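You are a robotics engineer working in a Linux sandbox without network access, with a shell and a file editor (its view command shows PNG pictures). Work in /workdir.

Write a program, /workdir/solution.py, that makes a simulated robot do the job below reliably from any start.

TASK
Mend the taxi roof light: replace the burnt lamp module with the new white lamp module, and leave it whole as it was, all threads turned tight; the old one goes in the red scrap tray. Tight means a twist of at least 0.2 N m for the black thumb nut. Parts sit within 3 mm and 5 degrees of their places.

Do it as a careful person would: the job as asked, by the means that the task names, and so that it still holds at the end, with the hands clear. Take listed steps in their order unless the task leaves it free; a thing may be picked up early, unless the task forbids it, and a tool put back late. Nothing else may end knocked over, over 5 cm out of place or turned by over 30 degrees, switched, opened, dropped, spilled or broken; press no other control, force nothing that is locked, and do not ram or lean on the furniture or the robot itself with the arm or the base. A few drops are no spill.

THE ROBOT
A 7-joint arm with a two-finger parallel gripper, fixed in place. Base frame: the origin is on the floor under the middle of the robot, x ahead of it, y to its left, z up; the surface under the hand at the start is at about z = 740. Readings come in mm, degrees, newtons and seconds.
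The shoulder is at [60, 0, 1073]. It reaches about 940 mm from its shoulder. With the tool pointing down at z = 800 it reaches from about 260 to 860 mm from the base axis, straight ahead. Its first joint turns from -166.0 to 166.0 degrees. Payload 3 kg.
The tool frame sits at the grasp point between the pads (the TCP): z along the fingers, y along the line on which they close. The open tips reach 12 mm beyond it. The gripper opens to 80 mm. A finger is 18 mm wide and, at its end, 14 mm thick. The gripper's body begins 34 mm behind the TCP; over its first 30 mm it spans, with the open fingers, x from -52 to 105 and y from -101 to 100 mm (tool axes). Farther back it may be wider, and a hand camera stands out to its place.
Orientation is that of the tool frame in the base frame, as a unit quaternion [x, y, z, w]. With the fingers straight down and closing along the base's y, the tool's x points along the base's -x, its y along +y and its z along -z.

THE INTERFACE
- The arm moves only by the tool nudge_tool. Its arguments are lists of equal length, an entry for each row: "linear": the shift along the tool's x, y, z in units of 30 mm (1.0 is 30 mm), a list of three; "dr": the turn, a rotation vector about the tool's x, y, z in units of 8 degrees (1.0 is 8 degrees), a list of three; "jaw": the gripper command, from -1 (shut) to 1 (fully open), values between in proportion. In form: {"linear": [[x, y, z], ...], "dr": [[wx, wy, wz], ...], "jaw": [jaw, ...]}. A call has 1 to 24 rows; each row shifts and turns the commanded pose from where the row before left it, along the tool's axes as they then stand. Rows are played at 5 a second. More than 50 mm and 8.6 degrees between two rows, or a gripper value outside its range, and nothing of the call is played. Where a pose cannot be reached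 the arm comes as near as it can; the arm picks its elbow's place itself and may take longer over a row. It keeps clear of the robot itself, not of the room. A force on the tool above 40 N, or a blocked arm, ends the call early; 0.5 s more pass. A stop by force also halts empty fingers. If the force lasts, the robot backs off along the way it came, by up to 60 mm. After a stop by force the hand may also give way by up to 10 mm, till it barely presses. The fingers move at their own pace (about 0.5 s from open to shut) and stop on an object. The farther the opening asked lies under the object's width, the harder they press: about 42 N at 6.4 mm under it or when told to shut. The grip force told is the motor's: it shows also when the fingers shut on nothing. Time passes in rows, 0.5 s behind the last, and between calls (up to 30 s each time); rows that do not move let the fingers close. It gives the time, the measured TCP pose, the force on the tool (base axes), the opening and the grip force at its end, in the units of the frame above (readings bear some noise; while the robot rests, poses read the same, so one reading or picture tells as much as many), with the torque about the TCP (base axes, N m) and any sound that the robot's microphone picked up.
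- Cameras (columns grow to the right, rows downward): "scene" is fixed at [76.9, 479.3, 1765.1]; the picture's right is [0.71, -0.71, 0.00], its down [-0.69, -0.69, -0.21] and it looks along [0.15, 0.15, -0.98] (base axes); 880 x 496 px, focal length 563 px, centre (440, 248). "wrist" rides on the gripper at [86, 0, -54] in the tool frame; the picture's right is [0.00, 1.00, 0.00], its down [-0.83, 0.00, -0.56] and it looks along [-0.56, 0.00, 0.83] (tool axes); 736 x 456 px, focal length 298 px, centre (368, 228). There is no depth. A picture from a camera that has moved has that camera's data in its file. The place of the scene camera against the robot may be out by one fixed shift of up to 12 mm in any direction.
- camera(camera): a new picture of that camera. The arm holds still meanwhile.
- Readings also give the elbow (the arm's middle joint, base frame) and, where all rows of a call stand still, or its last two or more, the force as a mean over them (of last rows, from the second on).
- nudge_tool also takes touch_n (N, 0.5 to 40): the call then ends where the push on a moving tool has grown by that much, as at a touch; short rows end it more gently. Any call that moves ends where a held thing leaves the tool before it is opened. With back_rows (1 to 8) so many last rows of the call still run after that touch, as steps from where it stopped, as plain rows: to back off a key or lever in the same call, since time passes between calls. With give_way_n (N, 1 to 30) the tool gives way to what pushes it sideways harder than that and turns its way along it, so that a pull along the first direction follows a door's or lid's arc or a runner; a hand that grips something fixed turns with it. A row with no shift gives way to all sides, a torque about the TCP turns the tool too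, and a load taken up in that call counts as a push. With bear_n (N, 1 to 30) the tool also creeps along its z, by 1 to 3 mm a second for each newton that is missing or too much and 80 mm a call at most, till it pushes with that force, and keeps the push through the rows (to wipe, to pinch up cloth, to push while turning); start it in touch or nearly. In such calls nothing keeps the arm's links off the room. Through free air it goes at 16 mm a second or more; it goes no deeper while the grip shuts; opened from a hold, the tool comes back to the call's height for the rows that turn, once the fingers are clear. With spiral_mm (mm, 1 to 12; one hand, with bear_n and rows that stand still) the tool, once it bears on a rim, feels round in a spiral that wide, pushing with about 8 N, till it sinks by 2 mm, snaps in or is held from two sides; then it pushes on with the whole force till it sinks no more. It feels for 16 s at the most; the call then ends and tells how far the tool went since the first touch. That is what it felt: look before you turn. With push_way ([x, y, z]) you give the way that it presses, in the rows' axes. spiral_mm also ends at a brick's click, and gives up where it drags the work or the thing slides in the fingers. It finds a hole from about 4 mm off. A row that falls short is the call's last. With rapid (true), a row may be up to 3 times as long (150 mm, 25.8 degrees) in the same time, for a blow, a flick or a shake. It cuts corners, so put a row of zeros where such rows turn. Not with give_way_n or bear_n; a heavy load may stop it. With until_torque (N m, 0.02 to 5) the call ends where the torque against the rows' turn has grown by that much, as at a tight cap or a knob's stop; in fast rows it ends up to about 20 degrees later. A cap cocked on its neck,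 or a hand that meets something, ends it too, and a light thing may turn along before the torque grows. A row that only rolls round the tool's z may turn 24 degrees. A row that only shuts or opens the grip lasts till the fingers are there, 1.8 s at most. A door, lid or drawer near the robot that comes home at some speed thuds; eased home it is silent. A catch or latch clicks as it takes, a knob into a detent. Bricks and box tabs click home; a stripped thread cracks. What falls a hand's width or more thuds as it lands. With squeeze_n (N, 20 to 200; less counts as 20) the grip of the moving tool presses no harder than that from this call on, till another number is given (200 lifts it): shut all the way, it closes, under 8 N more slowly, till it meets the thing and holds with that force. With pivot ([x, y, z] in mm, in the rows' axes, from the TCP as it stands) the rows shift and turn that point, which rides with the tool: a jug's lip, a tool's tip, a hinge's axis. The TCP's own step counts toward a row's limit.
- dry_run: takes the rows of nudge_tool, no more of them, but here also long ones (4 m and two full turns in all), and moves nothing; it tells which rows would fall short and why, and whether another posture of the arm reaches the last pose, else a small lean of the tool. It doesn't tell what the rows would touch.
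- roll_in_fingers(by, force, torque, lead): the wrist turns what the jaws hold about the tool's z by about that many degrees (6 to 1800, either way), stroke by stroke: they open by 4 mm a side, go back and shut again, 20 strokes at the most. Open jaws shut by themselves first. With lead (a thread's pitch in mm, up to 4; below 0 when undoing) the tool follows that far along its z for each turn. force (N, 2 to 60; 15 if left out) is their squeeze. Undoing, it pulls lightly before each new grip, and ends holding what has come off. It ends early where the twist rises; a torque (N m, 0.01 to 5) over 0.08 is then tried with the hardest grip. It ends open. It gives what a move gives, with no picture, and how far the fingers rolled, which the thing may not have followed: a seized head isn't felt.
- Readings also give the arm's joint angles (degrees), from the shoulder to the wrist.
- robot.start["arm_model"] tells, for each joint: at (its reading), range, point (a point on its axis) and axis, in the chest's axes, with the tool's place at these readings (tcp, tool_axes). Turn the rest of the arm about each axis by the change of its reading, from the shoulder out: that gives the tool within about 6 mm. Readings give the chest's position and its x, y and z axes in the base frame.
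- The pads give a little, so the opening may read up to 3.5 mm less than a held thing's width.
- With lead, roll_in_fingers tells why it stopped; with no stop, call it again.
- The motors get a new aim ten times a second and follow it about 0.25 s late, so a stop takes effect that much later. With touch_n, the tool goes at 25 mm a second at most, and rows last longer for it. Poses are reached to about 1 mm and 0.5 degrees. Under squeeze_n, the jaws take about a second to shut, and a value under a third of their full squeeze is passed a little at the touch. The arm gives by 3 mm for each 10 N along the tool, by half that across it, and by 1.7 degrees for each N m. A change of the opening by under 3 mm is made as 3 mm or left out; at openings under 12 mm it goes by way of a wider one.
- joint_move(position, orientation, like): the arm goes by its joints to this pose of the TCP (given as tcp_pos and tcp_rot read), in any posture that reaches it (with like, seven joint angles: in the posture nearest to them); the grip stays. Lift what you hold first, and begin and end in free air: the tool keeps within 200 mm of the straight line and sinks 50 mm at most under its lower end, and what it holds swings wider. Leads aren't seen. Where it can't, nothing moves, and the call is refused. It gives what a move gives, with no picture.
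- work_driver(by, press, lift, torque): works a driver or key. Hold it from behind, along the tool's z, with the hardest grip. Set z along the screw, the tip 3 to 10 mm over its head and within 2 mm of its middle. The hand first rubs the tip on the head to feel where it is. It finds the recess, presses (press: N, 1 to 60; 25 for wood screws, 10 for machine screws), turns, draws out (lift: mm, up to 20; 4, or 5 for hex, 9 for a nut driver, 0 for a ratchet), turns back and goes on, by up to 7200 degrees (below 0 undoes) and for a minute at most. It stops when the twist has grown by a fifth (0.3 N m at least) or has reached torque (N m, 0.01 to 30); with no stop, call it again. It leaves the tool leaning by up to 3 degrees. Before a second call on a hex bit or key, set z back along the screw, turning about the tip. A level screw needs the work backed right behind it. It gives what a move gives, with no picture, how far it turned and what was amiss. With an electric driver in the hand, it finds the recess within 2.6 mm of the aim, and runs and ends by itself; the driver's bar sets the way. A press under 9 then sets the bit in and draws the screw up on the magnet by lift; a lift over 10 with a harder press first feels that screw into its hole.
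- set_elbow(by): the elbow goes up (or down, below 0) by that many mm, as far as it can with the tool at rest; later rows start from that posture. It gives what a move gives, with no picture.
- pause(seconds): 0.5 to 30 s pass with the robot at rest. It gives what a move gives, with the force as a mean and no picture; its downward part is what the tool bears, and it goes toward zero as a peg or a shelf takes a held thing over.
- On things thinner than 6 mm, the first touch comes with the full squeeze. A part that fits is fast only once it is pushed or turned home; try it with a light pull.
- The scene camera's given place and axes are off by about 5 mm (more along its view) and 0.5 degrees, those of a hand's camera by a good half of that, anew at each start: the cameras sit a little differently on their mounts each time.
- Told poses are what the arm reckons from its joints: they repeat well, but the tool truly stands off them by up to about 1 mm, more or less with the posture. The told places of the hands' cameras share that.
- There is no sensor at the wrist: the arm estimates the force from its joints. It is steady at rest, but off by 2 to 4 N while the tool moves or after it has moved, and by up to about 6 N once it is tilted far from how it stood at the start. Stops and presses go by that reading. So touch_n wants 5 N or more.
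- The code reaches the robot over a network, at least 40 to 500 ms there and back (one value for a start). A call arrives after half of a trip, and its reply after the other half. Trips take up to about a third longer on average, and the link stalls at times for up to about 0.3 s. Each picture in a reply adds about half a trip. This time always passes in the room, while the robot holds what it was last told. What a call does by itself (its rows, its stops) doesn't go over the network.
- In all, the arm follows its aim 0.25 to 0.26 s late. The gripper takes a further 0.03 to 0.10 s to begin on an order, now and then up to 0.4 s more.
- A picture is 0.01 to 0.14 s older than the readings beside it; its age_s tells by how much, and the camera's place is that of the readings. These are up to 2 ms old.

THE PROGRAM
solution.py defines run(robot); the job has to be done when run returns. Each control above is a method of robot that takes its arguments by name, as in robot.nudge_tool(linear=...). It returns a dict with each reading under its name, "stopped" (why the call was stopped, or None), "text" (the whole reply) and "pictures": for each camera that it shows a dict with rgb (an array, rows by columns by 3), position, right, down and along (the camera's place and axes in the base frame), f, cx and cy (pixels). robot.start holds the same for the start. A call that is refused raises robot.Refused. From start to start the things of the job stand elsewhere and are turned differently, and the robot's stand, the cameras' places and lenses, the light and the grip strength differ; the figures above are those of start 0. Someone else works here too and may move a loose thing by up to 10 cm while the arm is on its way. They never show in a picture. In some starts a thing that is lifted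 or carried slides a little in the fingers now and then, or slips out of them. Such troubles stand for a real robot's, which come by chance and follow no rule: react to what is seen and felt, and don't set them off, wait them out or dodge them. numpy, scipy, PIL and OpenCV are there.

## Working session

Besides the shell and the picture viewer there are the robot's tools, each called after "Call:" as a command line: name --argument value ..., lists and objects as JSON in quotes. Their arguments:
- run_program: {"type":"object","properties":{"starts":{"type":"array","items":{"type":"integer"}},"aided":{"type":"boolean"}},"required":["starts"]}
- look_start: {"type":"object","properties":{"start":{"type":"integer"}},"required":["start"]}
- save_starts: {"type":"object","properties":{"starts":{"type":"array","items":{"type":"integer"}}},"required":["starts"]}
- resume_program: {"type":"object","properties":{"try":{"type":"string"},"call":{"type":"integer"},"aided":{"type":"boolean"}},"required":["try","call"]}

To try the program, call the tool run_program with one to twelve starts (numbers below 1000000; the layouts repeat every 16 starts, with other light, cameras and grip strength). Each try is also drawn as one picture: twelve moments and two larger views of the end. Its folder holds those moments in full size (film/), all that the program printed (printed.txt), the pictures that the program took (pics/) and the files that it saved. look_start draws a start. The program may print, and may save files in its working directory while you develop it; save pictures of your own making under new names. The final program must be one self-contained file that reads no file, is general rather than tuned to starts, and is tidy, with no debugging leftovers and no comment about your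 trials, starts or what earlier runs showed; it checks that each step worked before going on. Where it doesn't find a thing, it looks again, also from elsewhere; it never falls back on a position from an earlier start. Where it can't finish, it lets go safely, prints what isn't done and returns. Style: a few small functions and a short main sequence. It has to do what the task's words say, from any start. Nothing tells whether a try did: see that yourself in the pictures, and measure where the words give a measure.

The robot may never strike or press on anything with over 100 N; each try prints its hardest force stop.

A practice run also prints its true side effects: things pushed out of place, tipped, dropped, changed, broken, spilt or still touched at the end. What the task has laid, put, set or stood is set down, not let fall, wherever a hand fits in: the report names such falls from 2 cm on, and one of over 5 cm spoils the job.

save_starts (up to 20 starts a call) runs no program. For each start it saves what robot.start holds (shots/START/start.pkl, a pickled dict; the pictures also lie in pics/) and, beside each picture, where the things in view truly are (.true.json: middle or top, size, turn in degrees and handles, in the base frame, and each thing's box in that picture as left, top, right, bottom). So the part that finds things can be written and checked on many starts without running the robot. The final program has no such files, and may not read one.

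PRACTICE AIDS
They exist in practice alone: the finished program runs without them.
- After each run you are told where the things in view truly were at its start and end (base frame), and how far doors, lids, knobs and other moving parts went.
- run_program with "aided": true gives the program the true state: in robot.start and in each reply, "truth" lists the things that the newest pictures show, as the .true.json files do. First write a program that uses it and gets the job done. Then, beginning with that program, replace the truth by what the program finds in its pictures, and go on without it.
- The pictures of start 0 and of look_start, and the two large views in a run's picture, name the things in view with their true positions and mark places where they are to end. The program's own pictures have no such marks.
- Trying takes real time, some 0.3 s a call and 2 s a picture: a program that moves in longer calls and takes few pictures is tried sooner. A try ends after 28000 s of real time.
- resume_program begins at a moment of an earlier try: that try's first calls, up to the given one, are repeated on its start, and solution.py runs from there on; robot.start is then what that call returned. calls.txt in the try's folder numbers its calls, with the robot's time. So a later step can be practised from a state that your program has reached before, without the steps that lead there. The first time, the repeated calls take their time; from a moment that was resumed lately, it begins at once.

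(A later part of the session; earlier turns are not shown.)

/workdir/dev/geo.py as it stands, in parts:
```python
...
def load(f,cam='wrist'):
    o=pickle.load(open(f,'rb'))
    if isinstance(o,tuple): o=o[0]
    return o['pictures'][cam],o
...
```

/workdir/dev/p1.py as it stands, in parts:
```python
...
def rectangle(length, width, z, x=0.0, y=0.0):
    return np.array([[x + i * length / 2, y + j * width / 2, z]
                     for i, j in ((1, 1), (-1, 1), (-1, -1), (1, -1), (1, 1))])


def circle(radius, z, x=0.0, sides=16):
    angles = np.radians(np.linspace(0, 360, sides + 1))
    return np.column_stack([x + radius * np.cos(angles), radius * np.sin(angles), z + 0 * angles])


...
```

```bash
cd /workdir; cat dev/p3.py; echo ------; cat dev/vt.py; echo ------; cat dev/t1.py; echo -----; cat dev/col.py; echo -----; cat dev/lib0.py
```

```text
# ---------------------------------------------------------------- seeing

class View:
    """A picture with its camera. Wrist pictures also know the tool's pose and where the fingers are."""

    def __init__(self, picture, mount=np.eye(4), tool=None, opening=None):
        self.image = cv2.GaussianBlur(picture["rgb"].astype(np.float32), (0, 0), 0.7) + 1
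        self.told = np.eye(4)
        self.told[:3] = np.column_stack([picture[key] for key in ("right", "down", "along", "position")])
        self.camera = self.told @ mount
        self.focal, self.centre = picture["f"], np.array([picture["cx"], picture["cy"]]) - 0.5
        self.tool = tool
        self.fingers = None if tool is None else Shape(fingers(opening - 4), spacing=100)

    def project(self, points):
        local = apply(np.linalg.inv(self.camera), points)
        return (self.centre + self.focal * local[..., :2] / np.maximum(local[..., 2:], 1.0))

    def at_height(self, pixel, z):
        ray = self.camera[:3, :3] @ [*(pixel - self.centre) / self.focal, 1]
        return place_of(self.camera) + ray * (z - self.camera[2, 3]) / min(ray[2], -0.01)

    def inside(self, pixels, border=4):
        return ((pixels > border) & (pixels < np.array(self.image.shape[1::-1]) - border)).all(axis=-1)


def match_edges(view, shape, at, search):
    """For each visible outline sample: the point, its normal in the picture, the nearest strong
    picture edge along that normal, and whether there was one."""
    eye = place_of(view.camera)
    shown = shape.outline(apply(np.linalg.inv(at), eye))
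    shown = shown[view.inside(view.project(apply(at, shape.points[shown])))]
    if view.fingers:
        in_tool = apply(relative(view.tool, at), shape.points[shown])
        shown = shown[~view.fingers.hides(in_tool, apply(np.linalg.inv(view.tool), eye))]
    points = shape.points[shown]
    pixels = view.project(apply(at, points))
    along = view.project(apply(at, points + 0.1 * shape.tangents[shown])) - pixels
    normals = along[:, ::-1] * (1, -1) / (np.linalg.norm(along, axis=1, keepdims=True) + 1e-9)
    steps = np.arange(-search - 1, search + 1.1, 0.5)
    grid = pixels[:, None] + steps[:, None] * normals[:, None]
    profile = np.stack([ndimage.map_coordinates(view.image[..., k], grid.T[::-1], order=1, mode="nearest").T
                        for k in range(3)], axis=-1)
    slope = np.linalg.norm(profile[:, 2:] - profile[:, :-2], axis=-1)
    before, here, after = slope[:, :-2], slope[:, 1:-1], slope[:, 2:]
    peaks = (here >= before) & (here > after) & (here > 4)
    best = (peaks * np.sqrt(here) * np.exp(-(steps[2:-2] / search) ** 2)).argmax(axis=1)
    pick = np.arange(len(points)), best
    offset = steps[2:-2][best] + 0.25 * (after - before)[pick] / np.maximum((2 * here - before - after)[pick], 1e-3)
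    return points, normals, pixels + offset[:, None] * normals, peaks[pick]


def fit(shape, guess, views, freedom, searches=(8, 5, 3, 2), mount_freedom=None):
    """Refine a pose till the shape's outline lies on the pictures' edges.

    `freedom` is the expected error in x, y, z, yaw, pitch and roll; with `mount_freedom` the camera's
    seat on the hand is fitted too. Returns the pose and the share of the outline that was confirmed."""
    def posed(change):
        if mount_freedom:
            for view in views:
                view.camera = view.told @ pose(*change[6:] * mount_freedom)
        x, y, z, yaw, pitch, roll = change[:6] * freedom
        return pose(*place_of(guess) + (x, y, z), yaw) @ shifted(guess, *-place_of(guess)) @ pose(0, 0, 0, 0, pitch, roll)

    def misses(change):
        at = posed(change)
        return np.concatenate([((view.project(apply(at, points)) - edge) * normals).sum(axis=1)[found]
                               for view, (points, normals, edge, found) in zip(views, matches)])

    change = np.zeros(12 if mount_freedom else 6)
    for search in searches:
        matches = [match_edges(view, shape, posed(change), search) for view in views]
        for _ in range(3):
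            weights = 1 / np.hypot(1, 4 * misses(change) / search)
            change = least_squares(lambda c: np.concatenate([weights * misses(c), c]), change, method="lm").x
    samples = sum(len(match[0]) for match in matches)
    return posed(change), np.sum(abs(misses(change)) < 1.0) / max(samples, 12)
------
import sys,pickle; sys.path.insert(0,'/workdir/dev')
np.set_printoptions(precision=2,suppress=True,linewidth=200)
def oldview(f,mount=np.eye(4),opening=36):
    o,p,q=pickle.load(open(f'/workdir/runs/{f}.pkl','rb')); T=np.eye(4); T[:3,:3]=Rotation.from_quat(q).as_matrix(); T[:3,3]=p
    return View(o['pictures']['wrist'],mount,T,opening)
def draw(view,items,size=(480,360),pad=12):
    P=[]
    for sh,at in items:
        pts,n,e,f=match_edges(view,sh,at,2); px=view.project(apply(at,pts)); P.append((px,f&(np.linalg.norm(px-e,axis=1)<1)))
    allp=np.vstack([p[0] for p in P])
    if len(allp)==0: allp=np.array([[0,0],[736,456]])
    lo=allp.min(0)-pad; hi=allp.max(0)+pad; s=min(size[0]/(hi-lo)[0],size[1]/(hi-lo)[1]); o=np.array(size)/2-s*(lo+hi)/2
    im=cv2.warpAffine(view.image[:,:,::-1].clip(0,255).astype(np.uint8),np.array([[s,0,o[0]],[0,s,o[1]]]),size,flags=cv2.INTER_CUBIC)
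    for px,ok in P:
        for p,k in zip(px*s+o,ok): cv2.circle(im,(int(p[0]*8),int(p[1]*8)),8,(0,255,0) if k else (255,0,255),-1,cv2.LINE_AA,3)
    return im
def sheet(ims,cols,f='/workdir/dev/m.png'):
    ims=list(ims)
    while len(ims)%cols: ims.append(ims[0]*0)
    cv2.imwrite(f,np.vstack([np.hstack(ims[k:k+cols]) for k in range(0,len(ims),cols)]))
def six(T): return np.r_[T[:3,3],Rotation.from_matrix(T[:3,:3]).as_euler('ZYX',degrees=True)]
def dims(make,d,obs,free):
    d=np.array(d,float)
    for it in range(4):
        sh=make(*d); rows=[]
        for k,(at,views) in enumerate(obs):
            at,q=fit(sh,at,views,free); obs[k]=(at,views)
        def cost(d):
            sh=make(*d); c=0;n=0
            for at,views in obs:
                for v in views:
                    pts,nn,e,f=match_edges(v,sh,at,2.5); r=((v.project(apply(at,pts))-e)*nn).sum(1); r[~f]=2
                    c+=np.log1p((r/0.5)**2).sum(); n+=len(r)
            return c/n
        for j in range(len(d)):
            st=np.array([-3,-2,-1,0,1,2,3])*0.3/(1+it); cs=[cost(d+np.eye(len(d))[j]*s) for s in st]; d[j]+=st[np.argmin(cs)]
    print('dims',d,min(cs),q); return make(*d)
------
def mod(L,W,H,fl,r,zl,sp): return Shape([block(L,W,0,H,fillet=max(fl,0.05))],[circle(r,zl,x) for x in (-sp,0,sp)])
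def base(L,W,fl,hl,hw,hz,sr):
    st=[turned([(sr,14),(sr,30.7),(1.7,32)],x) for x in STUDS]
    U=[np.array([[x+s*16,-hw,hz],[x+s*hl,-hw,hz],[x+s*hl,hw,hz],[x+s*16,hw,hz]]) for x in SOCKETS for s in (-1,1)]
    return Shape([block(L,W,0,14,fillet=fl),*st],U,[block(46,18,14,27,x) for x in SOCKETS],spacing=3)
V=[oldview('006_start6/'+n,opening=80) for n in ('in0','in1','in2','in3')]+[oldview('007_start6/top0')]
d=[320,70,3,26.3,12.3,19,3]
B,q=fit(base(*d),pose(234.7,590,740,4.4),V,(10,10,0.01,5,0,0),(12,8,5,3,2,2),(3,3,3,.5,.5,.5)); mount=relative(V[0].told,V[0].camera); print(six(B),q,six(mount))
obs=[(B,V)]; sb=dims(base,d,obs,(10,10,0.01,5,0,0))
B,q=fit(sb,obs[0][0],V,(10,10,0.01,5,0,0),(12,8,5,3,2,2),(3,3,3,.5,.5,.5)); mount=relative(V[0].told,V[0].camera); print(six(B),q,six(mount))
H=oldview('007_start6/hole',mount,80)
obs=[(B@pose(x,0,14),V) for x in (-64,64)]+[(pose(147,758,740,-75),[H])]
sm=dims(mod,[46,18,13,1.5,5,13.2,14],obs,(5,5,0.01,5,0,0)); print([six(relative(B,o[0])) for o in obs[:2]])
def hood(L,W0,W1,TL,TW,r):
    return Shape([np.vstack([rectangle(L,W0,0),rectangle(L,W1,70)]),block(TL,TW,0,5)],[circle(r,5,x) for x in STUDS],spacing=3)
oh=[(pose(330,724,740,-17),[H,V[0],V[2]]),(pose(234.4,590,754,4.6),[oldview('006_start6/lift97',mount,27),oldview('006_start6/held97',mount,27),oldview('006_start6/hood0',mount,80)])]
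shd=dims(hood,[208,58,38,312,36,3.4],oh,(5,5,0.01,5,0,0))
sheet([draw(V[2],[(sb,B)]),draw(V[4],[(sb,B)]),draw(V[1],[(sm,obs[0][0])]),draw(V[2],[(sm,obs[1][0])]),draw(H,[(sm,obs[2][0])]),draw(H,[(shd,oh[0][0])]),draw(V[0],[(shd,oh[0][0])]),draw(oh[1][1][1],[(shd,oh[1][0])])],3)
-----
import pickle,numpy as np,cv2
np.set_printoptions(precision=2,suppress=True,linewidth=200)
def classes(rgb):
    f=cv2.GaussianBlur(rgb.astype(np.float32),(0,0),0.8)+1
    g,b=f[...,1]/f[...,0],f[...,2]/f[...,0]
    tan=(g>0.76)&(g<0.98)&(b>0.45)&(g-b>0.14)&(f[...,0]>70)
    ref=np.median(f[tan],axis=0)
    n=f/ref; g,b,v=n[...,1]/n[...,0],n[...,2]/n[...,1],n[...,1]
    out=np.zeros_like(rgb)+np.uint8([60,0,90])
    out[(abs(g-1)<0.1)&(b>0.78)&(b<1.14)&(v>0.4)]=(0,130,0)
    out[(b>1.14)&(g>0.9)&(v>0.85)]=(255,255,255)
    out[(b>0.95)&(g>0.9)&(v<0.55)]=(0,0,0)
    out[(b<0.62)&(g>0.8)&(v>0.25)]=(255,255,0)
    out[(g<0.68)&(n[...,0]>0.3)]=(255,0,0)
    return out,ref
if __name__=='__main__':
    T=[];R=[]
    for s in range(36):
        d=pickle.load(open(f'shots/{s}/start.pkl','rb'))
        for cam in ('scene','wrist'):
            o,ref=classes(d['pictures'][cam]['rgb']); R.append([ref[0],ref[1]/ref[0],ref[2]/ref[0]])
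            if cam=='scene': T.append(cv2.resize(o[:,:,::-1],(352,198),interpolation=cv2.INTER_AREA))
    R=np.array(R); print(R[::2].min(0),R[::2].max(0),R[1::2].min(0),R[1::2].max(0))
    cv2.imwrite('dev/m.png',np.vstack([np.hstack(T[k:k+5]) for k in range(0,35,5)]))
-----
import numpy as np, cv2, pickle
from scipy.spatial.transform import Rotation as Rot
np.set_printoptions(precision=1,suppress=True,linewidth=200)
UP=np.array([0,0,1.])
def unit(a): return np.array([np.cos(np.radians(a)),np.sin(np.radians(a)),0.])
def down(yaw,lean=0):
    x=unit(yaw); z=-UP
    return Rot.from_matrix(np.column_stack([x,np.cross(z,x),z]))*Rot.from_rotvec([0,np.radians(lean),0])
STD={'stops so far','mean force','text','clock','tcp_pos','tcp_rot','ft_force','wrist_torque','gripper_width','grip_force','joint angles','elbow',"joints allow a turn about the tool's z of",'chest position','chest axes','truth','pictures'}
class Arm:
    def __init__(s,robot):
        s.r=robot; s.take(robot.start); s.jaw=min(1,s.last['gripper_width']/40-1) if s.last['grip_force']<2 else -1; s.n=0
    def take(s,o):
        s.last=o; s.p=np.array(o['tcp_pos']); s.R=Rot.from_quat(o['tcp_rot']); return o
    def rows(s,poses,jaw=None,**kw):
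        if jaw is not None: s.jaw=jaw
        p,R=s.p,s.R; L=[];D=[];J=[]
        for row in poses:
            q,Q=row[:2]
            if len(row)>2: s.jaw=row[2]/40-1
            L.append((R.inv().apply(np.array(q)-p)/30).tolist()); D.append(((R.inv()*Q).as_rotvec(degrees=True)/8).tolist()); p,R=np.array(q),Q; J.append(s.jaw)
        o=s.take(s.r.nudge_tool(linear=L,dr=D,jaw=J,**kw))
        if not o['stopped'] and 'bear_n' not in kw and 'give_way_n' not in kw and np.linalg.norm(p-s.p)<12: s.p,s.R=p,R
        return o
    def go(s,p,R=None,step=40,jaw=None,**kw):
        p=np.array(p,float); R=s.R if R is None else R
        for _ in range(4):
            rv=(s.R.inv()*R).as_rotvec()
            n=max(1,int(np.ceil(max(np.linalg.norm(p-s.p)/step,np.degrees(np.linalg.norm(rv))/8))))
            o=s.rows([(s.p+(p-s.p)*k/n,s.R*Rot.from_rotvec(rv*k/n)) for k in range(1,min(n,24)+1)],jaw,**kw)
            if n<=24 or o['stopped']: return o
    def grip(s,w,**kw):
        return s.rows([(s.p,s.R,w)],**kw)
    def jm(s,p,R,**kw):
        return s.take(s.r.joint_move(position=list(map(float,p)),orientation=R.as_quat().tolist(),**kw))
    def pic(s,name,cam='wrist'):
        o=s.r.camera(camera=cam); pickle.dump((o,s.last['tcp_pos'],s.last['tcp_rot']),open(f'{name}.pkl','wb')); return o
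    def say(s,t=''):
        o=s.last; R=Rot.from_quat(o['tcp_rot'])
        print(t,o['clock'],np.array(o['tcp_pos']),'e',np.array(o['tcp_pos'])-s.p,(R*s.R.inv()).as_rotvec(degrees=True),'F',np.array(o['ft_force']),'Mz',o['wrist_torque'][2],'w',o['gripper_width'],o['grip_force'],{k:v for k,v in o.items() if k not in STD and v is not None} or '')
def truth(o,name): return [t for t in o['truth'] if t['name']==name]
def tr(a,name='t',only='',cam='wrist'):
    o=a.pic(name,cam)
    print('   T',' '.join(f"{t['name'].split()[-1]}{[int(x) for x in t['centre']]}/{t['yaw']:.0f}/{t['tilt']}" for t in o['truth'] if 'centre' in t and 'red' not in t['name'] and 'leaf' not in t['name'] and only in t['name']))
    return o
```

View /workdir/start0/pics/000_scene.png

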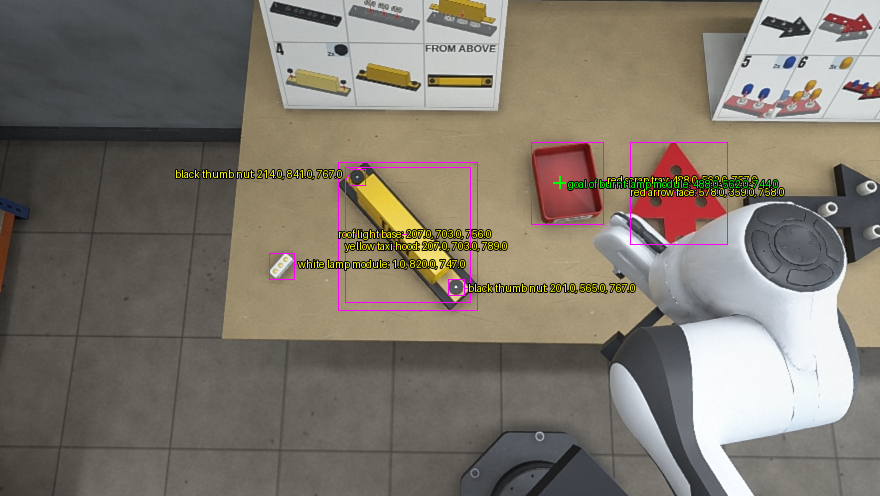

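View /workdir/dev/sc0.png

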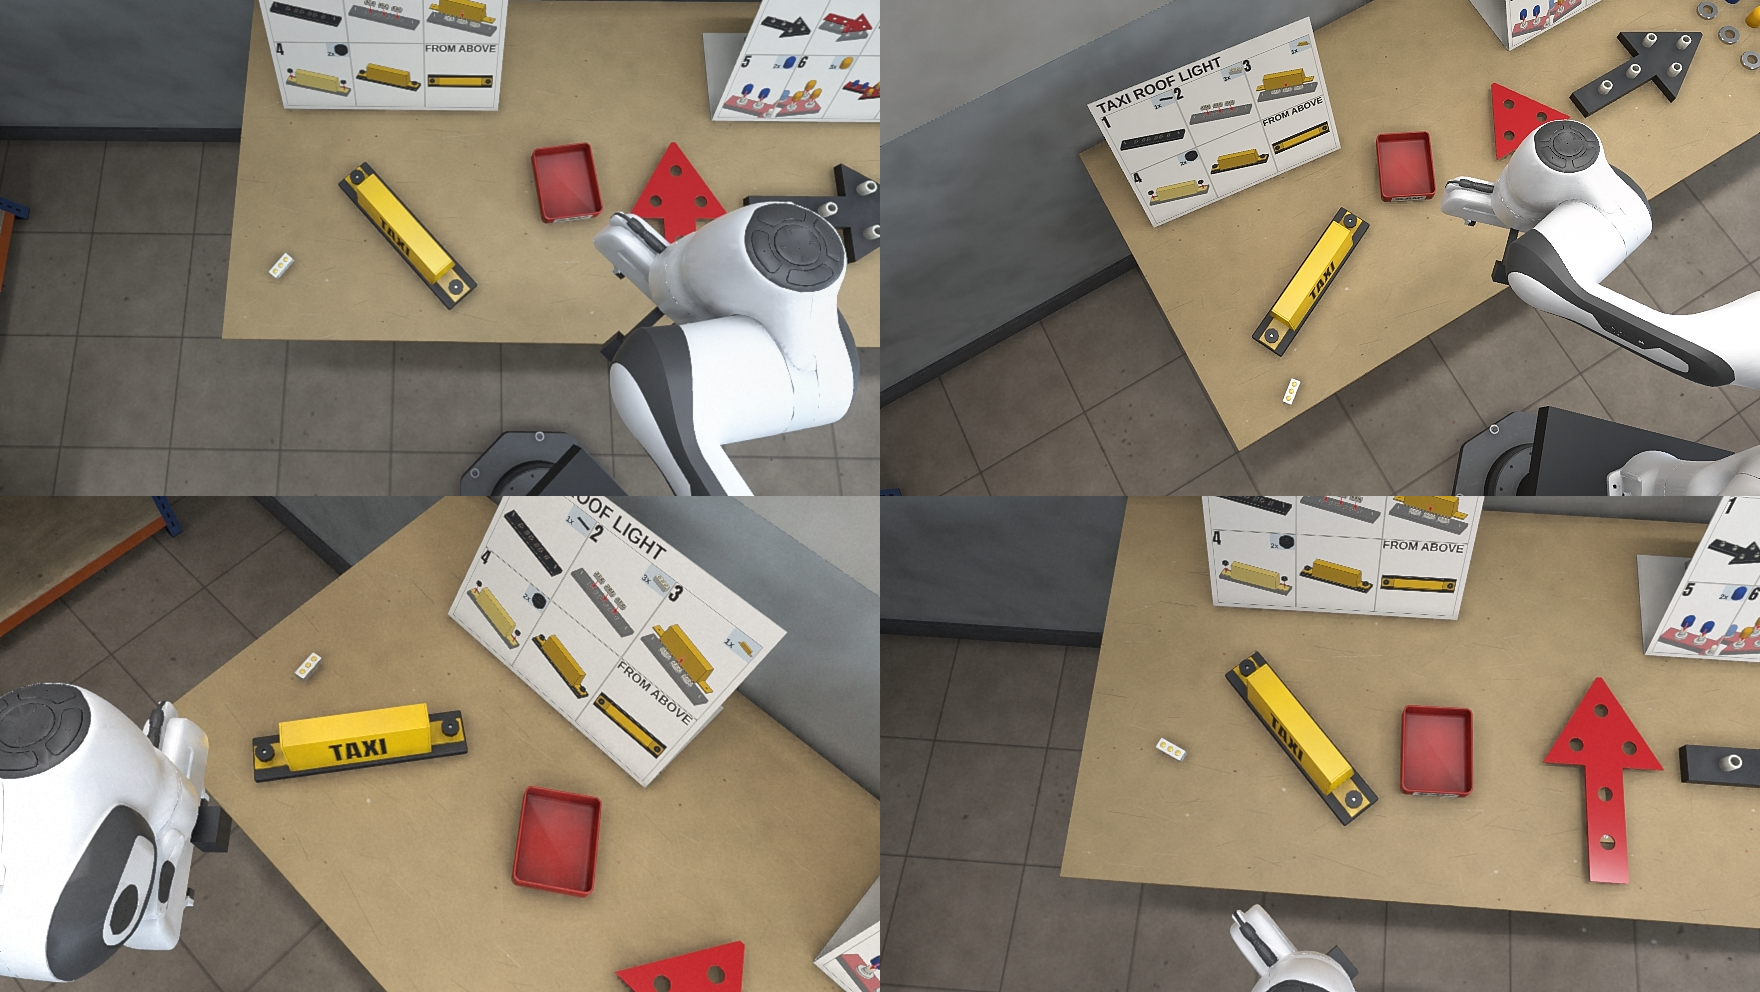

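```bash
cd /workdir; cat shots/0/pics/000_scene.true.json | head -c 3500; echo; python3 -c "
import pickle
d=pickle.load(open('shots/0/start.pkl','rb'))
for k,v in d.items():
    if k!='pictures': print(k,':',str(v)[:1500])
print({k:(v if k!='rgb' else v.shape) for k,v in d['pictures']['wrist'].items()})
"; cat dev/geo.py; cat dev/e8.py
```

```text
{"time_s": 0.0, "things": [{"name": "roof light base", "centre": [207.0, 703.0, 756.0], "size": [320.0, 70.0, 32.0], "yaw": -93.0, "tilt": 0, "foot_top_z": [740.0, 772.0], "box": [338, 162, 477, 310]}, {"name": "yellow taxi hood", "centre": [207.0, 703.0, 789.0], "size": [312.0, 58.0, 70.0], "yaw": -93.0, "tilt": 0, "foot_top_z": [754.0, 824.0], "box": [345, 167, 470, 302]}, {"name": "white lamp module", "centre": [1.0, 820.0, 747.0], "size": [46.0, 18.0, 15.0], "yaw": -173.0, "tilt": 0, "foot_top_z": [740.0, 755.0], "box": [269, 253, 294, 279]}, {"name": "black thumb nut", "centre": [214.0, 841.0, 767.0], "size": [28.0, 27.0, 17.0], "yaw": -93.0, "tilt": 0, "foot_top_z": [759.0, 776.0], "box": [349, 169, 365, 185]}, {"name": "black thumb nut", "centre": [201.0, 565.0, 767.0], "size": [28.0, 27.0, 17.0], "yaw": -93.0, "tilt": 0, "foot_top_z": [759.0, 776.0], "box": [448, 279, 464, 295]}, {"name": "red scrap tray", "top": [488.0, 562.0, 744.0], "size": [104.0, 134.0], "yaw": -37.0}, {"name": "red arrow face", "centre": [578.0, 359.0, 758.0], "size": [330.0, 190.0, 5.0], "yaw": 45.0, "tilt": 0, "foot_top_z": [756.0, 761.0], "box": [630, 142, 727, 244]}, {"name": "red scrap tray", "centre": [488.0, 562.0, 757.0], "size": [110.0, 140.0, 35.0], "yaw": -37.0, "tilt": 0, "foot_top_z": [740.0, 775.0], "box": [531, 142, 603, 224]}]}
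stopped : None
text : clock: 0.0
tcp_pos: [322.6, 362.3, 1088.2]
tcp_rot: [-0.001, 1.0, 0.0, -0.001]
ft_force: [-0.1, -0.1, 0.0]
wrist_torque: [0.01, -0.02, 0.0]
gripper_width: 80.1
grip_force: 0.0
joint angles: [60.7, -18.1, -6.2, 135.4, -2.1, 62.7, 55.7]
elbow: [58.0, -22.0, 1399.0]
chest position: [-0.0, 0.1, 1073.0]
chest axes: [[1.0, 0.0004, 0.0], [-0.0004, 1.0, 0.0], [0.0, 0.0, 1.0]]
clock : 0.0
tcp_pos : [322.6, 362.3, 1088.2]
tcp_rot : [-0.001, 1.0, 0.0, -0.001]
ft_force : [-0.1, -0.1, 0.0]
wrist_torque : [0.01, -0.02, 0.0]
gripper_width : 80.1
grip_force : 0.0
joint angles : [60.7, -18.1, -6.2, 135.4, -2.1, 62.7, 55.7]
elbow : [58.0, -22.0, 1399.0]
chest position : [-0.0, 0.1, 1073.0]
chest axes : [[1.0, 0.0004, 0.0], [-0.0004, 1.0, 0.0], [0.0, 0.0, 1.0]]
arm_model : {'at': [60.71, -18.11, -6.24, 135.42, -2.13, 62.67, 55.71], 'range': [[-164.0, 164.0], [-99.0, 99.0], [-164.0, 164.0], [6.0, 174.0], [-164.0, 164.0], [-33.0, 179.0], [-209.0, 119.0]], 'point': [[60.0, 0.0, 0.0], [60.0, 0.0, 0.0], [11.9, -85.7, 300.3], [57.9, -22.1, 325.8], [273.6, 289.4, 222.4], [273.6, 289.4, 222.4], [323.0, 362.1, 115.3]], 'axis': [[0.0, 0.0, 1.0], [-0.8721, 0.4893, 0.0], [-0.1521, -0.2712, 0.9504], [-0.8164, 0.5765, 0.0338], [0.4994, 0.7342, -0.46], [-0.8266, 0.5628, 0.0009], [-0.0012, -0.0003, -1.0]], 'slides': [False, False, False, False, False, False, False], 'tcp': [322.9, 362.1, 15.3], 'tool_axes': [[-1.0, -0.0008, 0.0012], [-0.0008, 1.0, -0.0003], [-0.0012, -0.0003, -1.0]]}
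{'position': array([ 236.5,  362.1, 1142.8]), 'right': array([-2.2e-03,  1.0e+00, -3.0e-04]), 'down': array([0.8272, 0.0019, 0.5619]), 'along': array([ 0.5619,  0.001 , -0.8272]), 'f': 298.3, 'cx': 368.0, 'cy': 228.0, 'age_s': 0.042, 'rgb': (456, 736, 3)}
import pickle,numpy as np,cv2,json
def load(f,cam='wrist'):
    o=pickle.load(open(f,'rb'))
    if isinstance(o,tuple): o=o[0]
    return o['pictures'][cam],o
def loadpng(f):
    c=json.load(open(f[:-4]+'.json')); c={k:np.array(v) if isinstance(v,list) else v for k,v in c.items()}; c['rgb']=cv2.imread(f)[:,:,::-1].copy(); return c
def bp(c,u,v,z):
    d=np.array(c['along'])+np.array(c['right'])*(u-c['cx'])/c['f']+np.array(c['down'])*(v-c['cy'])/c['f']
    p=np.array(c['position']); return p+d*(z-p[2])/d[2]
def strokes(a,n,yaw,k,count,sgn,amp=21):
    while k<count:
        p=n+UP*(786.5-min(6,0.1*k))
        rows=[]
        for j in range(4):
            rows+=[(a.p,down(yaw)),(a.p,down(yaw-amp*sgn)),(a.p,down(yaw-amp*sgn),24),(a.p,down(yaw)),(a.p,down(yaw+amp*sgn)),(a.p,down(yaw+amp*sgn),33)]
            k+=1
        a.rows(rows); a.go(p)
        if k%16==8: a.say(k); tr(a,only='nut')
def run(robot):
    a=Arm(robot)
    c=np.array([234.4,590,0]); y=4.6; u=unit(y); yaw=y+180; n=np.array([97.2,578.8,0])
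    a.go(n+UP*797,down(yaw)); a.go(n+UP*785,step=2); a.say('on'); tr(a,only='nut')
    a.grip(33)
    for d in (30,34,38,42,46):
        a.go(n+UP*781,down(yaw+d)); a.say(d)
        if np.linalg.norm(a.last['ft_force'])>5: break
    tr(a,only='base')
    a.go(n+UP*786.5,down(yaw))
    strokes(a,n,yaw,0,56,-1)
    for k in range(16):
        a.go(n+UP*781,down(yaw+18))
        o=a.take(robot.roll_in_fingers(by=36,lead=1,torque=0.3)); a.say(k); tr(a,only='nut')
        if o['stopped']: break
    tr(a)
    a.go(n+UP*781,down(yaw+20)); a.grip(0); a.say()
    for d in range(18,-22,-4):
        a.go(a.p,down(yaw+d)); a.say(d); tr(a,only='b')
    a.grip(34)
```

```bash
cd /workdir; cat > dev/lay.py <<'E'
import json,pickle,numpy as np,cv2
ims=[]
for s in range(16):
    d=pickle.load(open(f'shots/{s}/start.pkl','rb'))
    th={}
    for cam in('scene','wrist'):
      for ss in (s,s+16):
        for t in json.load(open(f'shots/{ss}/pics/000_{cam}.true.json'))['things']:
            if 'centre' in t and (ss==s or 'leaf' in t['name']): th[(t['name'],tuple(t['centre']))]=t
    im=np.full((440,440,3),255,np.uint8); sc=0.34
    P=lambda p:(int(440-(p[1]+100)*sc),int(440-(p[0]+350)*sc))
    line=f'{s}: '
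    for t in th.values():
        c=np.array(t['centre']); a=np.radians(t['yaw']); R=np.array([[np.cos(a),-np.sin(a)],[np.sin(a),np.cos(a)]])
        pts=[P(c[:2]+R@np.array([i*t['size'][0]/2,j*t['size'][1]/2])) for i,j in((1,1),(-1,1),(-1,-1),(1,-1))]
        col=(0,0,255) if 'red' in t['name'] else (0,180,220) if 'hood' in t['name'] else (255,0,0) if 'module' in t['name'] else (0,0,0)
        cv2.polylines(im,[np.array(pts)],True,col,1,cv2.LINE_AA)
        if t['name'] in('white lamp module','black thumb nut','red scrap tray'): line+=f"{t['name'].split()[-1]} r{np.hypot(c[0]-60,c[1]):.0f} az{np.degrees(np.arctan2(c[1],c[0]-60)):.0f} y{t['yaw']:.0f} | "
    for r in (750,800): cv2.circle(im,P((60,0)),int(r*sc),(180,180,180),1,cv2.LINE_AA)
    cv2.circle(im,P((60,0)),4,(0,0,0),-1); cv2.circle(im,P(d['tcp_pos']),4,(0,160,0),-1); cv2.circle(im,P(d['pictures']['scene']['position']),4,(200,0,200),-1)
    cv2.putText(im,str(s),(5,20),0,0.7,(0,0,0),2); cv2.rectangle(im,(0,0),(439,439),(0,0,0)); ims.append(im)
    p=d['tcp_pos']; print(line,'tcp r%.0f az%.0f z%.0f'%(np.hypot(p[0]-60,p[1]),np.degrees(np.arctan2(p[1],p[0]-60)),p[2]),d['tcp_rot'],d['joint angles'][6])
cv2.imwrite('dev/m.png',np.vstack([np.hstack(ims[k:k+4]) for k in range(0,16,4)]))
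E
python3 dev/lay.py
```

```text
0: module r822 az94 y-173 | nut r855 az80 y-93 | nut r582 az76 y-93 | tray r706 az53 y-37 |  tcp r447 az54 z1088 [-0.001, 1.0, 0.0, -0.001] 55.7
1: module r694 az89 y172 | nut r763 az82 y-19 | nut r755 az62 y-19 | tray r772 az49 y-72 |  tcp r523 az55 z1090 [0.0, 1.0, 0.0, 0.0] 55.0
2: module r823 az89 y55 | nut r667 az92 y9 | nut r751 az71 y9 |  tcp r453 az92 z1050 [0.001, 1.0, 0.001, 0.0] 83.7
3: module r808 az86 y110 | nut r862 az74 y-93 | nut r597 az67 y-93 |  tcp r408 az87 z1004 [0.004, 1.0, -0.001, -0.003] 81.9
4: module r621 az77 y-54 | nut r791 az82 y-42 | nut r675 az63 y-42 |  tcp r530 az77 z1061 [-0.001, 1.0, 0.0, 0.001] 77.5
5: module r595 az89 y-34 | nut r702 az77 y-30 | nut r677 az54 y-30 | tray r528 az39 y63 |  tcp r526 az59 z1060 [0.001, 1.0, 0.0, -0.001] 58.9
6: module r763 az83 y-75 | nut r580 az86 y5 | nut r677 az63 y5 |  tcp r504 az112 z1070 [-0.001, 1.0, 0.0, 0.001] 108.1
7: module r655 az85 y-173 | nut r799 az83 y-44 | nut r670 az64 y-44 |  tcp r406 az33 z1078 [0.0, 1.0, 0.001, 0.001] 32.6
8: module r647 az86 y-127 | nut r813 az71 y-83 | nut r577 az59 y-83 |  tcp r532 az89 z1029 [0.0, 1.0, 0.0, 0.0] 88.6
9: module r836 az76 y-75 | nut r816 az65 y-91 | nut r573 az54 y-91 |  tcp r456 az85 z1049 [-0.004, 1.0, -0.002, 0.003] 81.7
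10: module r659 az90 y-114 | nut r814 az84 y-50 | nut r654 az66 y-50 |  tcp r420 az104 z1056 [-0.001, 1.0, 0.0, -0.001] 89.4
11: module r588 az72 y-18 | nut r680 az94 y-50 | nut r487 az74 y-50 |  tcp r571 az117 z1055 [0.0, 1.0, 0.0, 0.0] 116.8
12: module r840 az90 y148 | nut r713 az87 y-18 | nut r693 az65 y-18 | tray r564 az52 y-53 |  tcp r503 az31 z1087 [0.001, 1.0, 0.001, 0.001] 31.1
13: module r849 az82 y-81 | nut r706 az82 y-4 | nut r774 az61 y-4 | tray r745 az51 y162 |  tcp r449 az58 z1011 [0.0, 1.0, 0.0, 0.0] 58.2
14: module r865 az80 y64 | nut r731 az80 y2 | nut r834 az61 y2 | tray r704 az51 y-38 |  tcp r432 az29 z1029 [-0.001, 1.0, 0.0, 0.0] 28.2
15: module r737 az16 y73 | nut r730 az30 y-94 | nut r620 az9 y-94 |  tcp r520 az51 z1056 [0.001, 1.0, 0.0, -0.001] 51.4
```

View /workdir/dev/m.png

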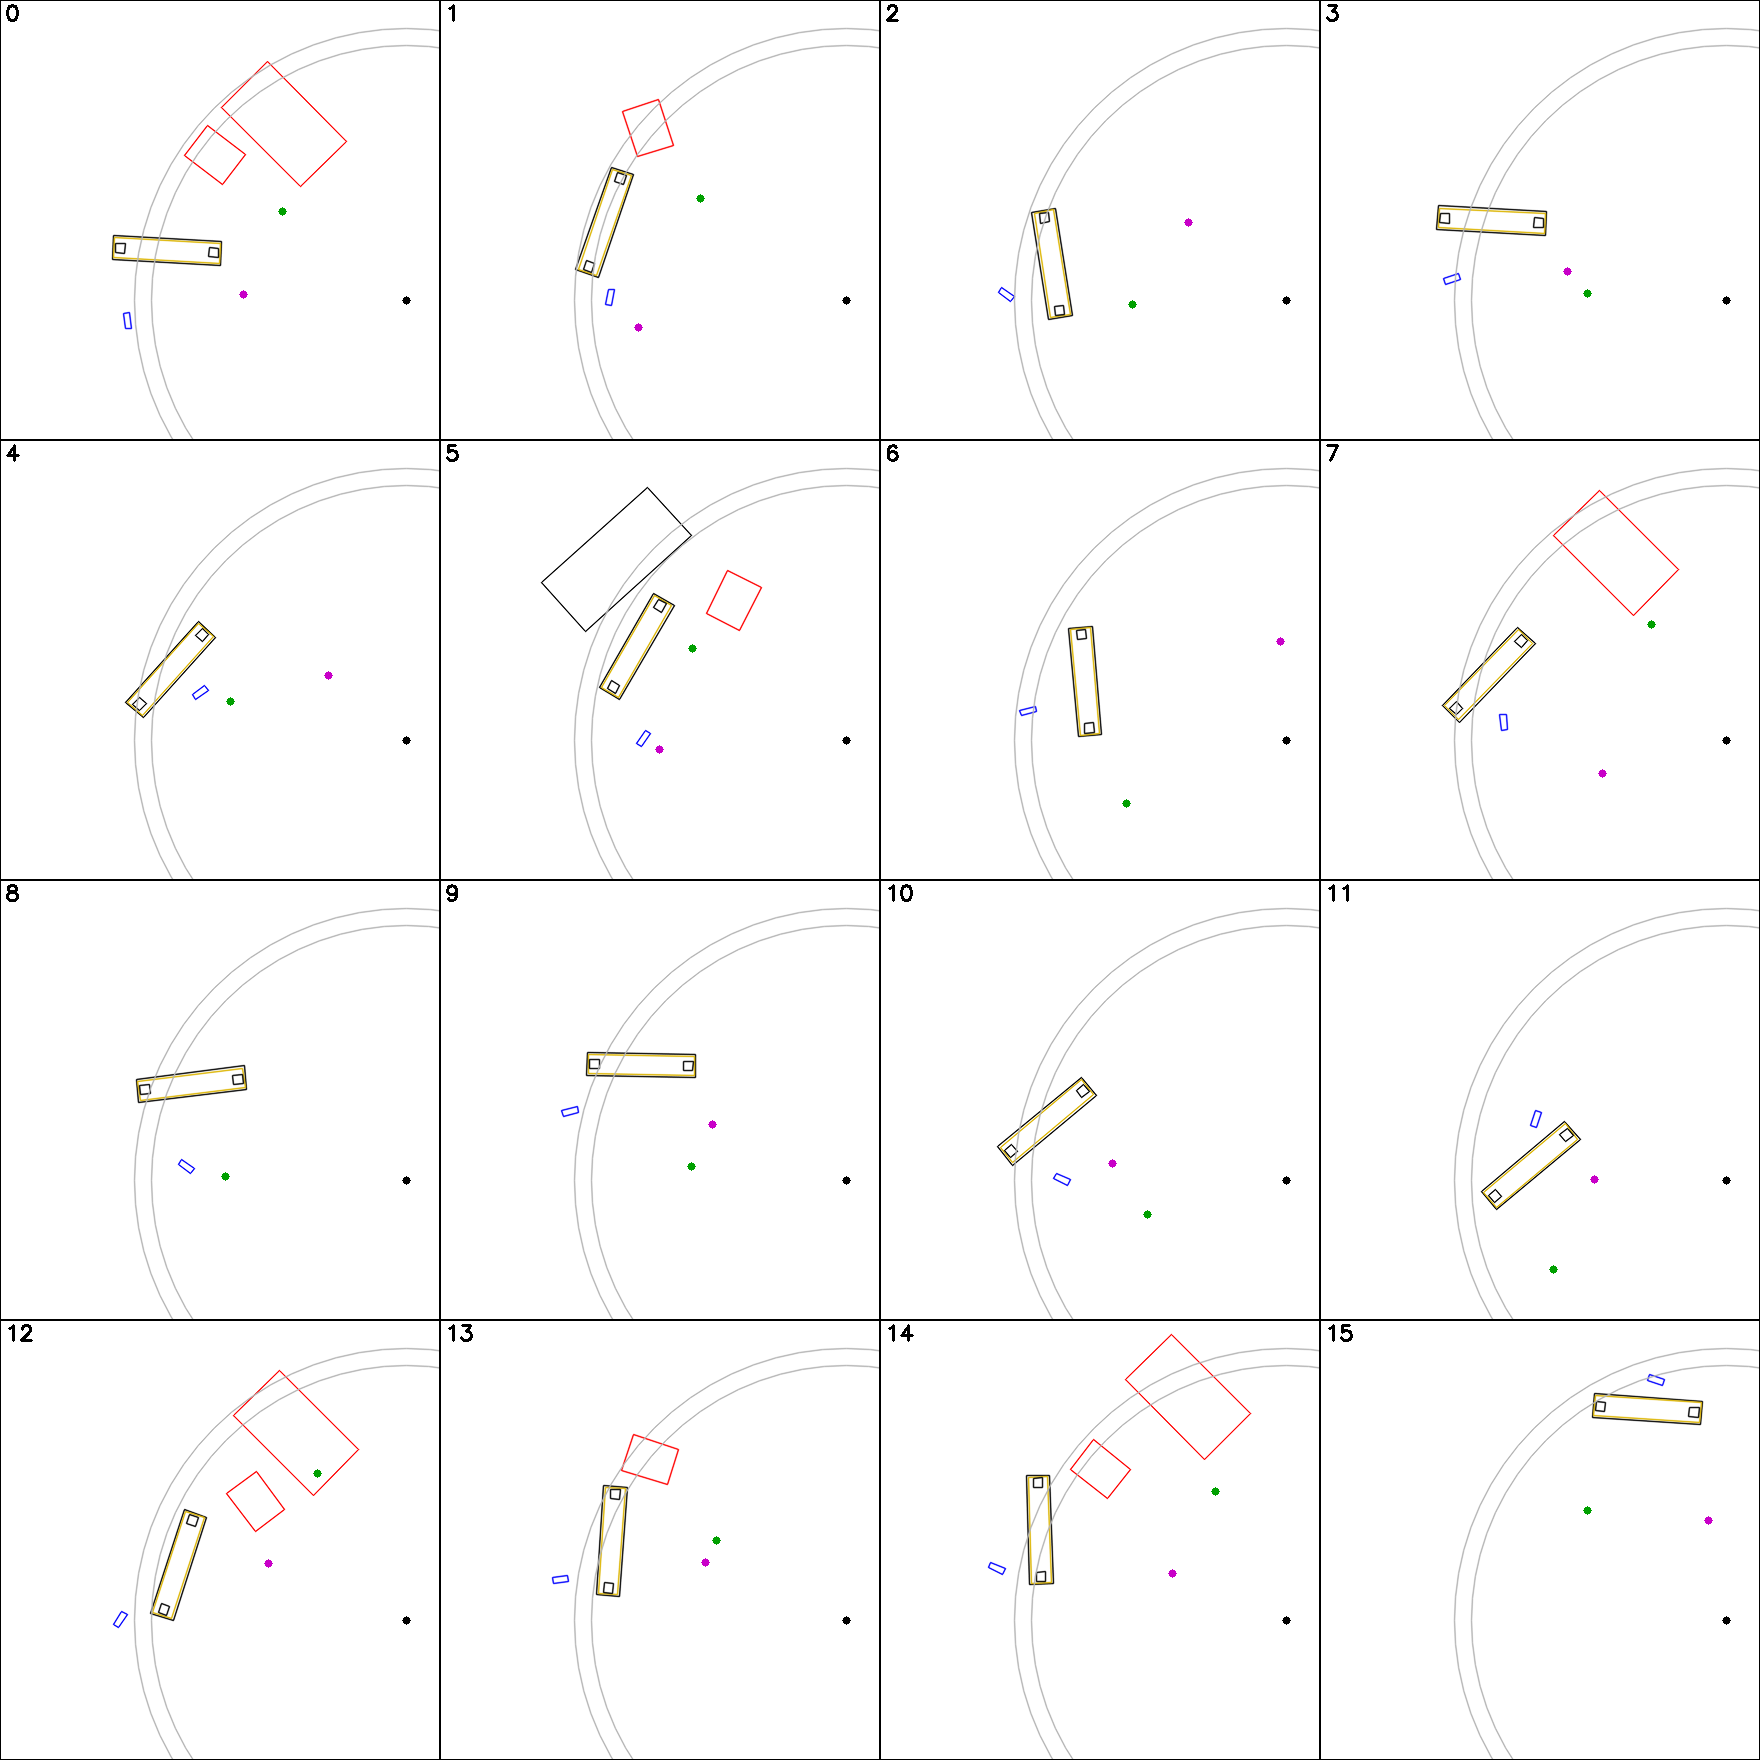

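```bash
cd /workdir; cat > dev/ortho.py <<'E'
import pickle,numpy as np,cv2
ims=[]
for s in range(16):
    d=pickle.load(open(f'shots/{s}/start.pkl','rb')); c=d['pictures']['scene']; sc=0.34
    v,u=np.mgrid[0:440,0:440]; Y=(440-u)/sc-100; X=(440-v)/sc-350
    if s==15: Y-=500; X+=300
    P=np.dstack([X,Y,X*0+740])-c['position']; z=P@c['along']
    im=cv2.remap(c['rgb'][:,:,::-1].copy(),(c['cx']+c['f']*(P@c['right'])/z).astype('f4'),(c['cy']+c['f']*(P@c['down'])/z).astype('f4'),cv2.INTER_LINEAR)
    k=np.unravel_index(np.hypot(X-60,Y).argmin(),X.shape)
    for r in (3,400,750): cv2.circle(im,(int(k[1]),int(k[0])),int(r*sc),(255,255,0),1,cv2.LINE_AA)
    cv2.putText(im,str(s),(5,20),0,0.7,(0,255,0),2); ims.append(im)
cv2.imwrite('dev/m.png',np.vstack([np.hstack(ims[k:k+4]) for k in range(0,16,4)]))
E
python3 dev/ortho.py
```

```text
(no output)
```

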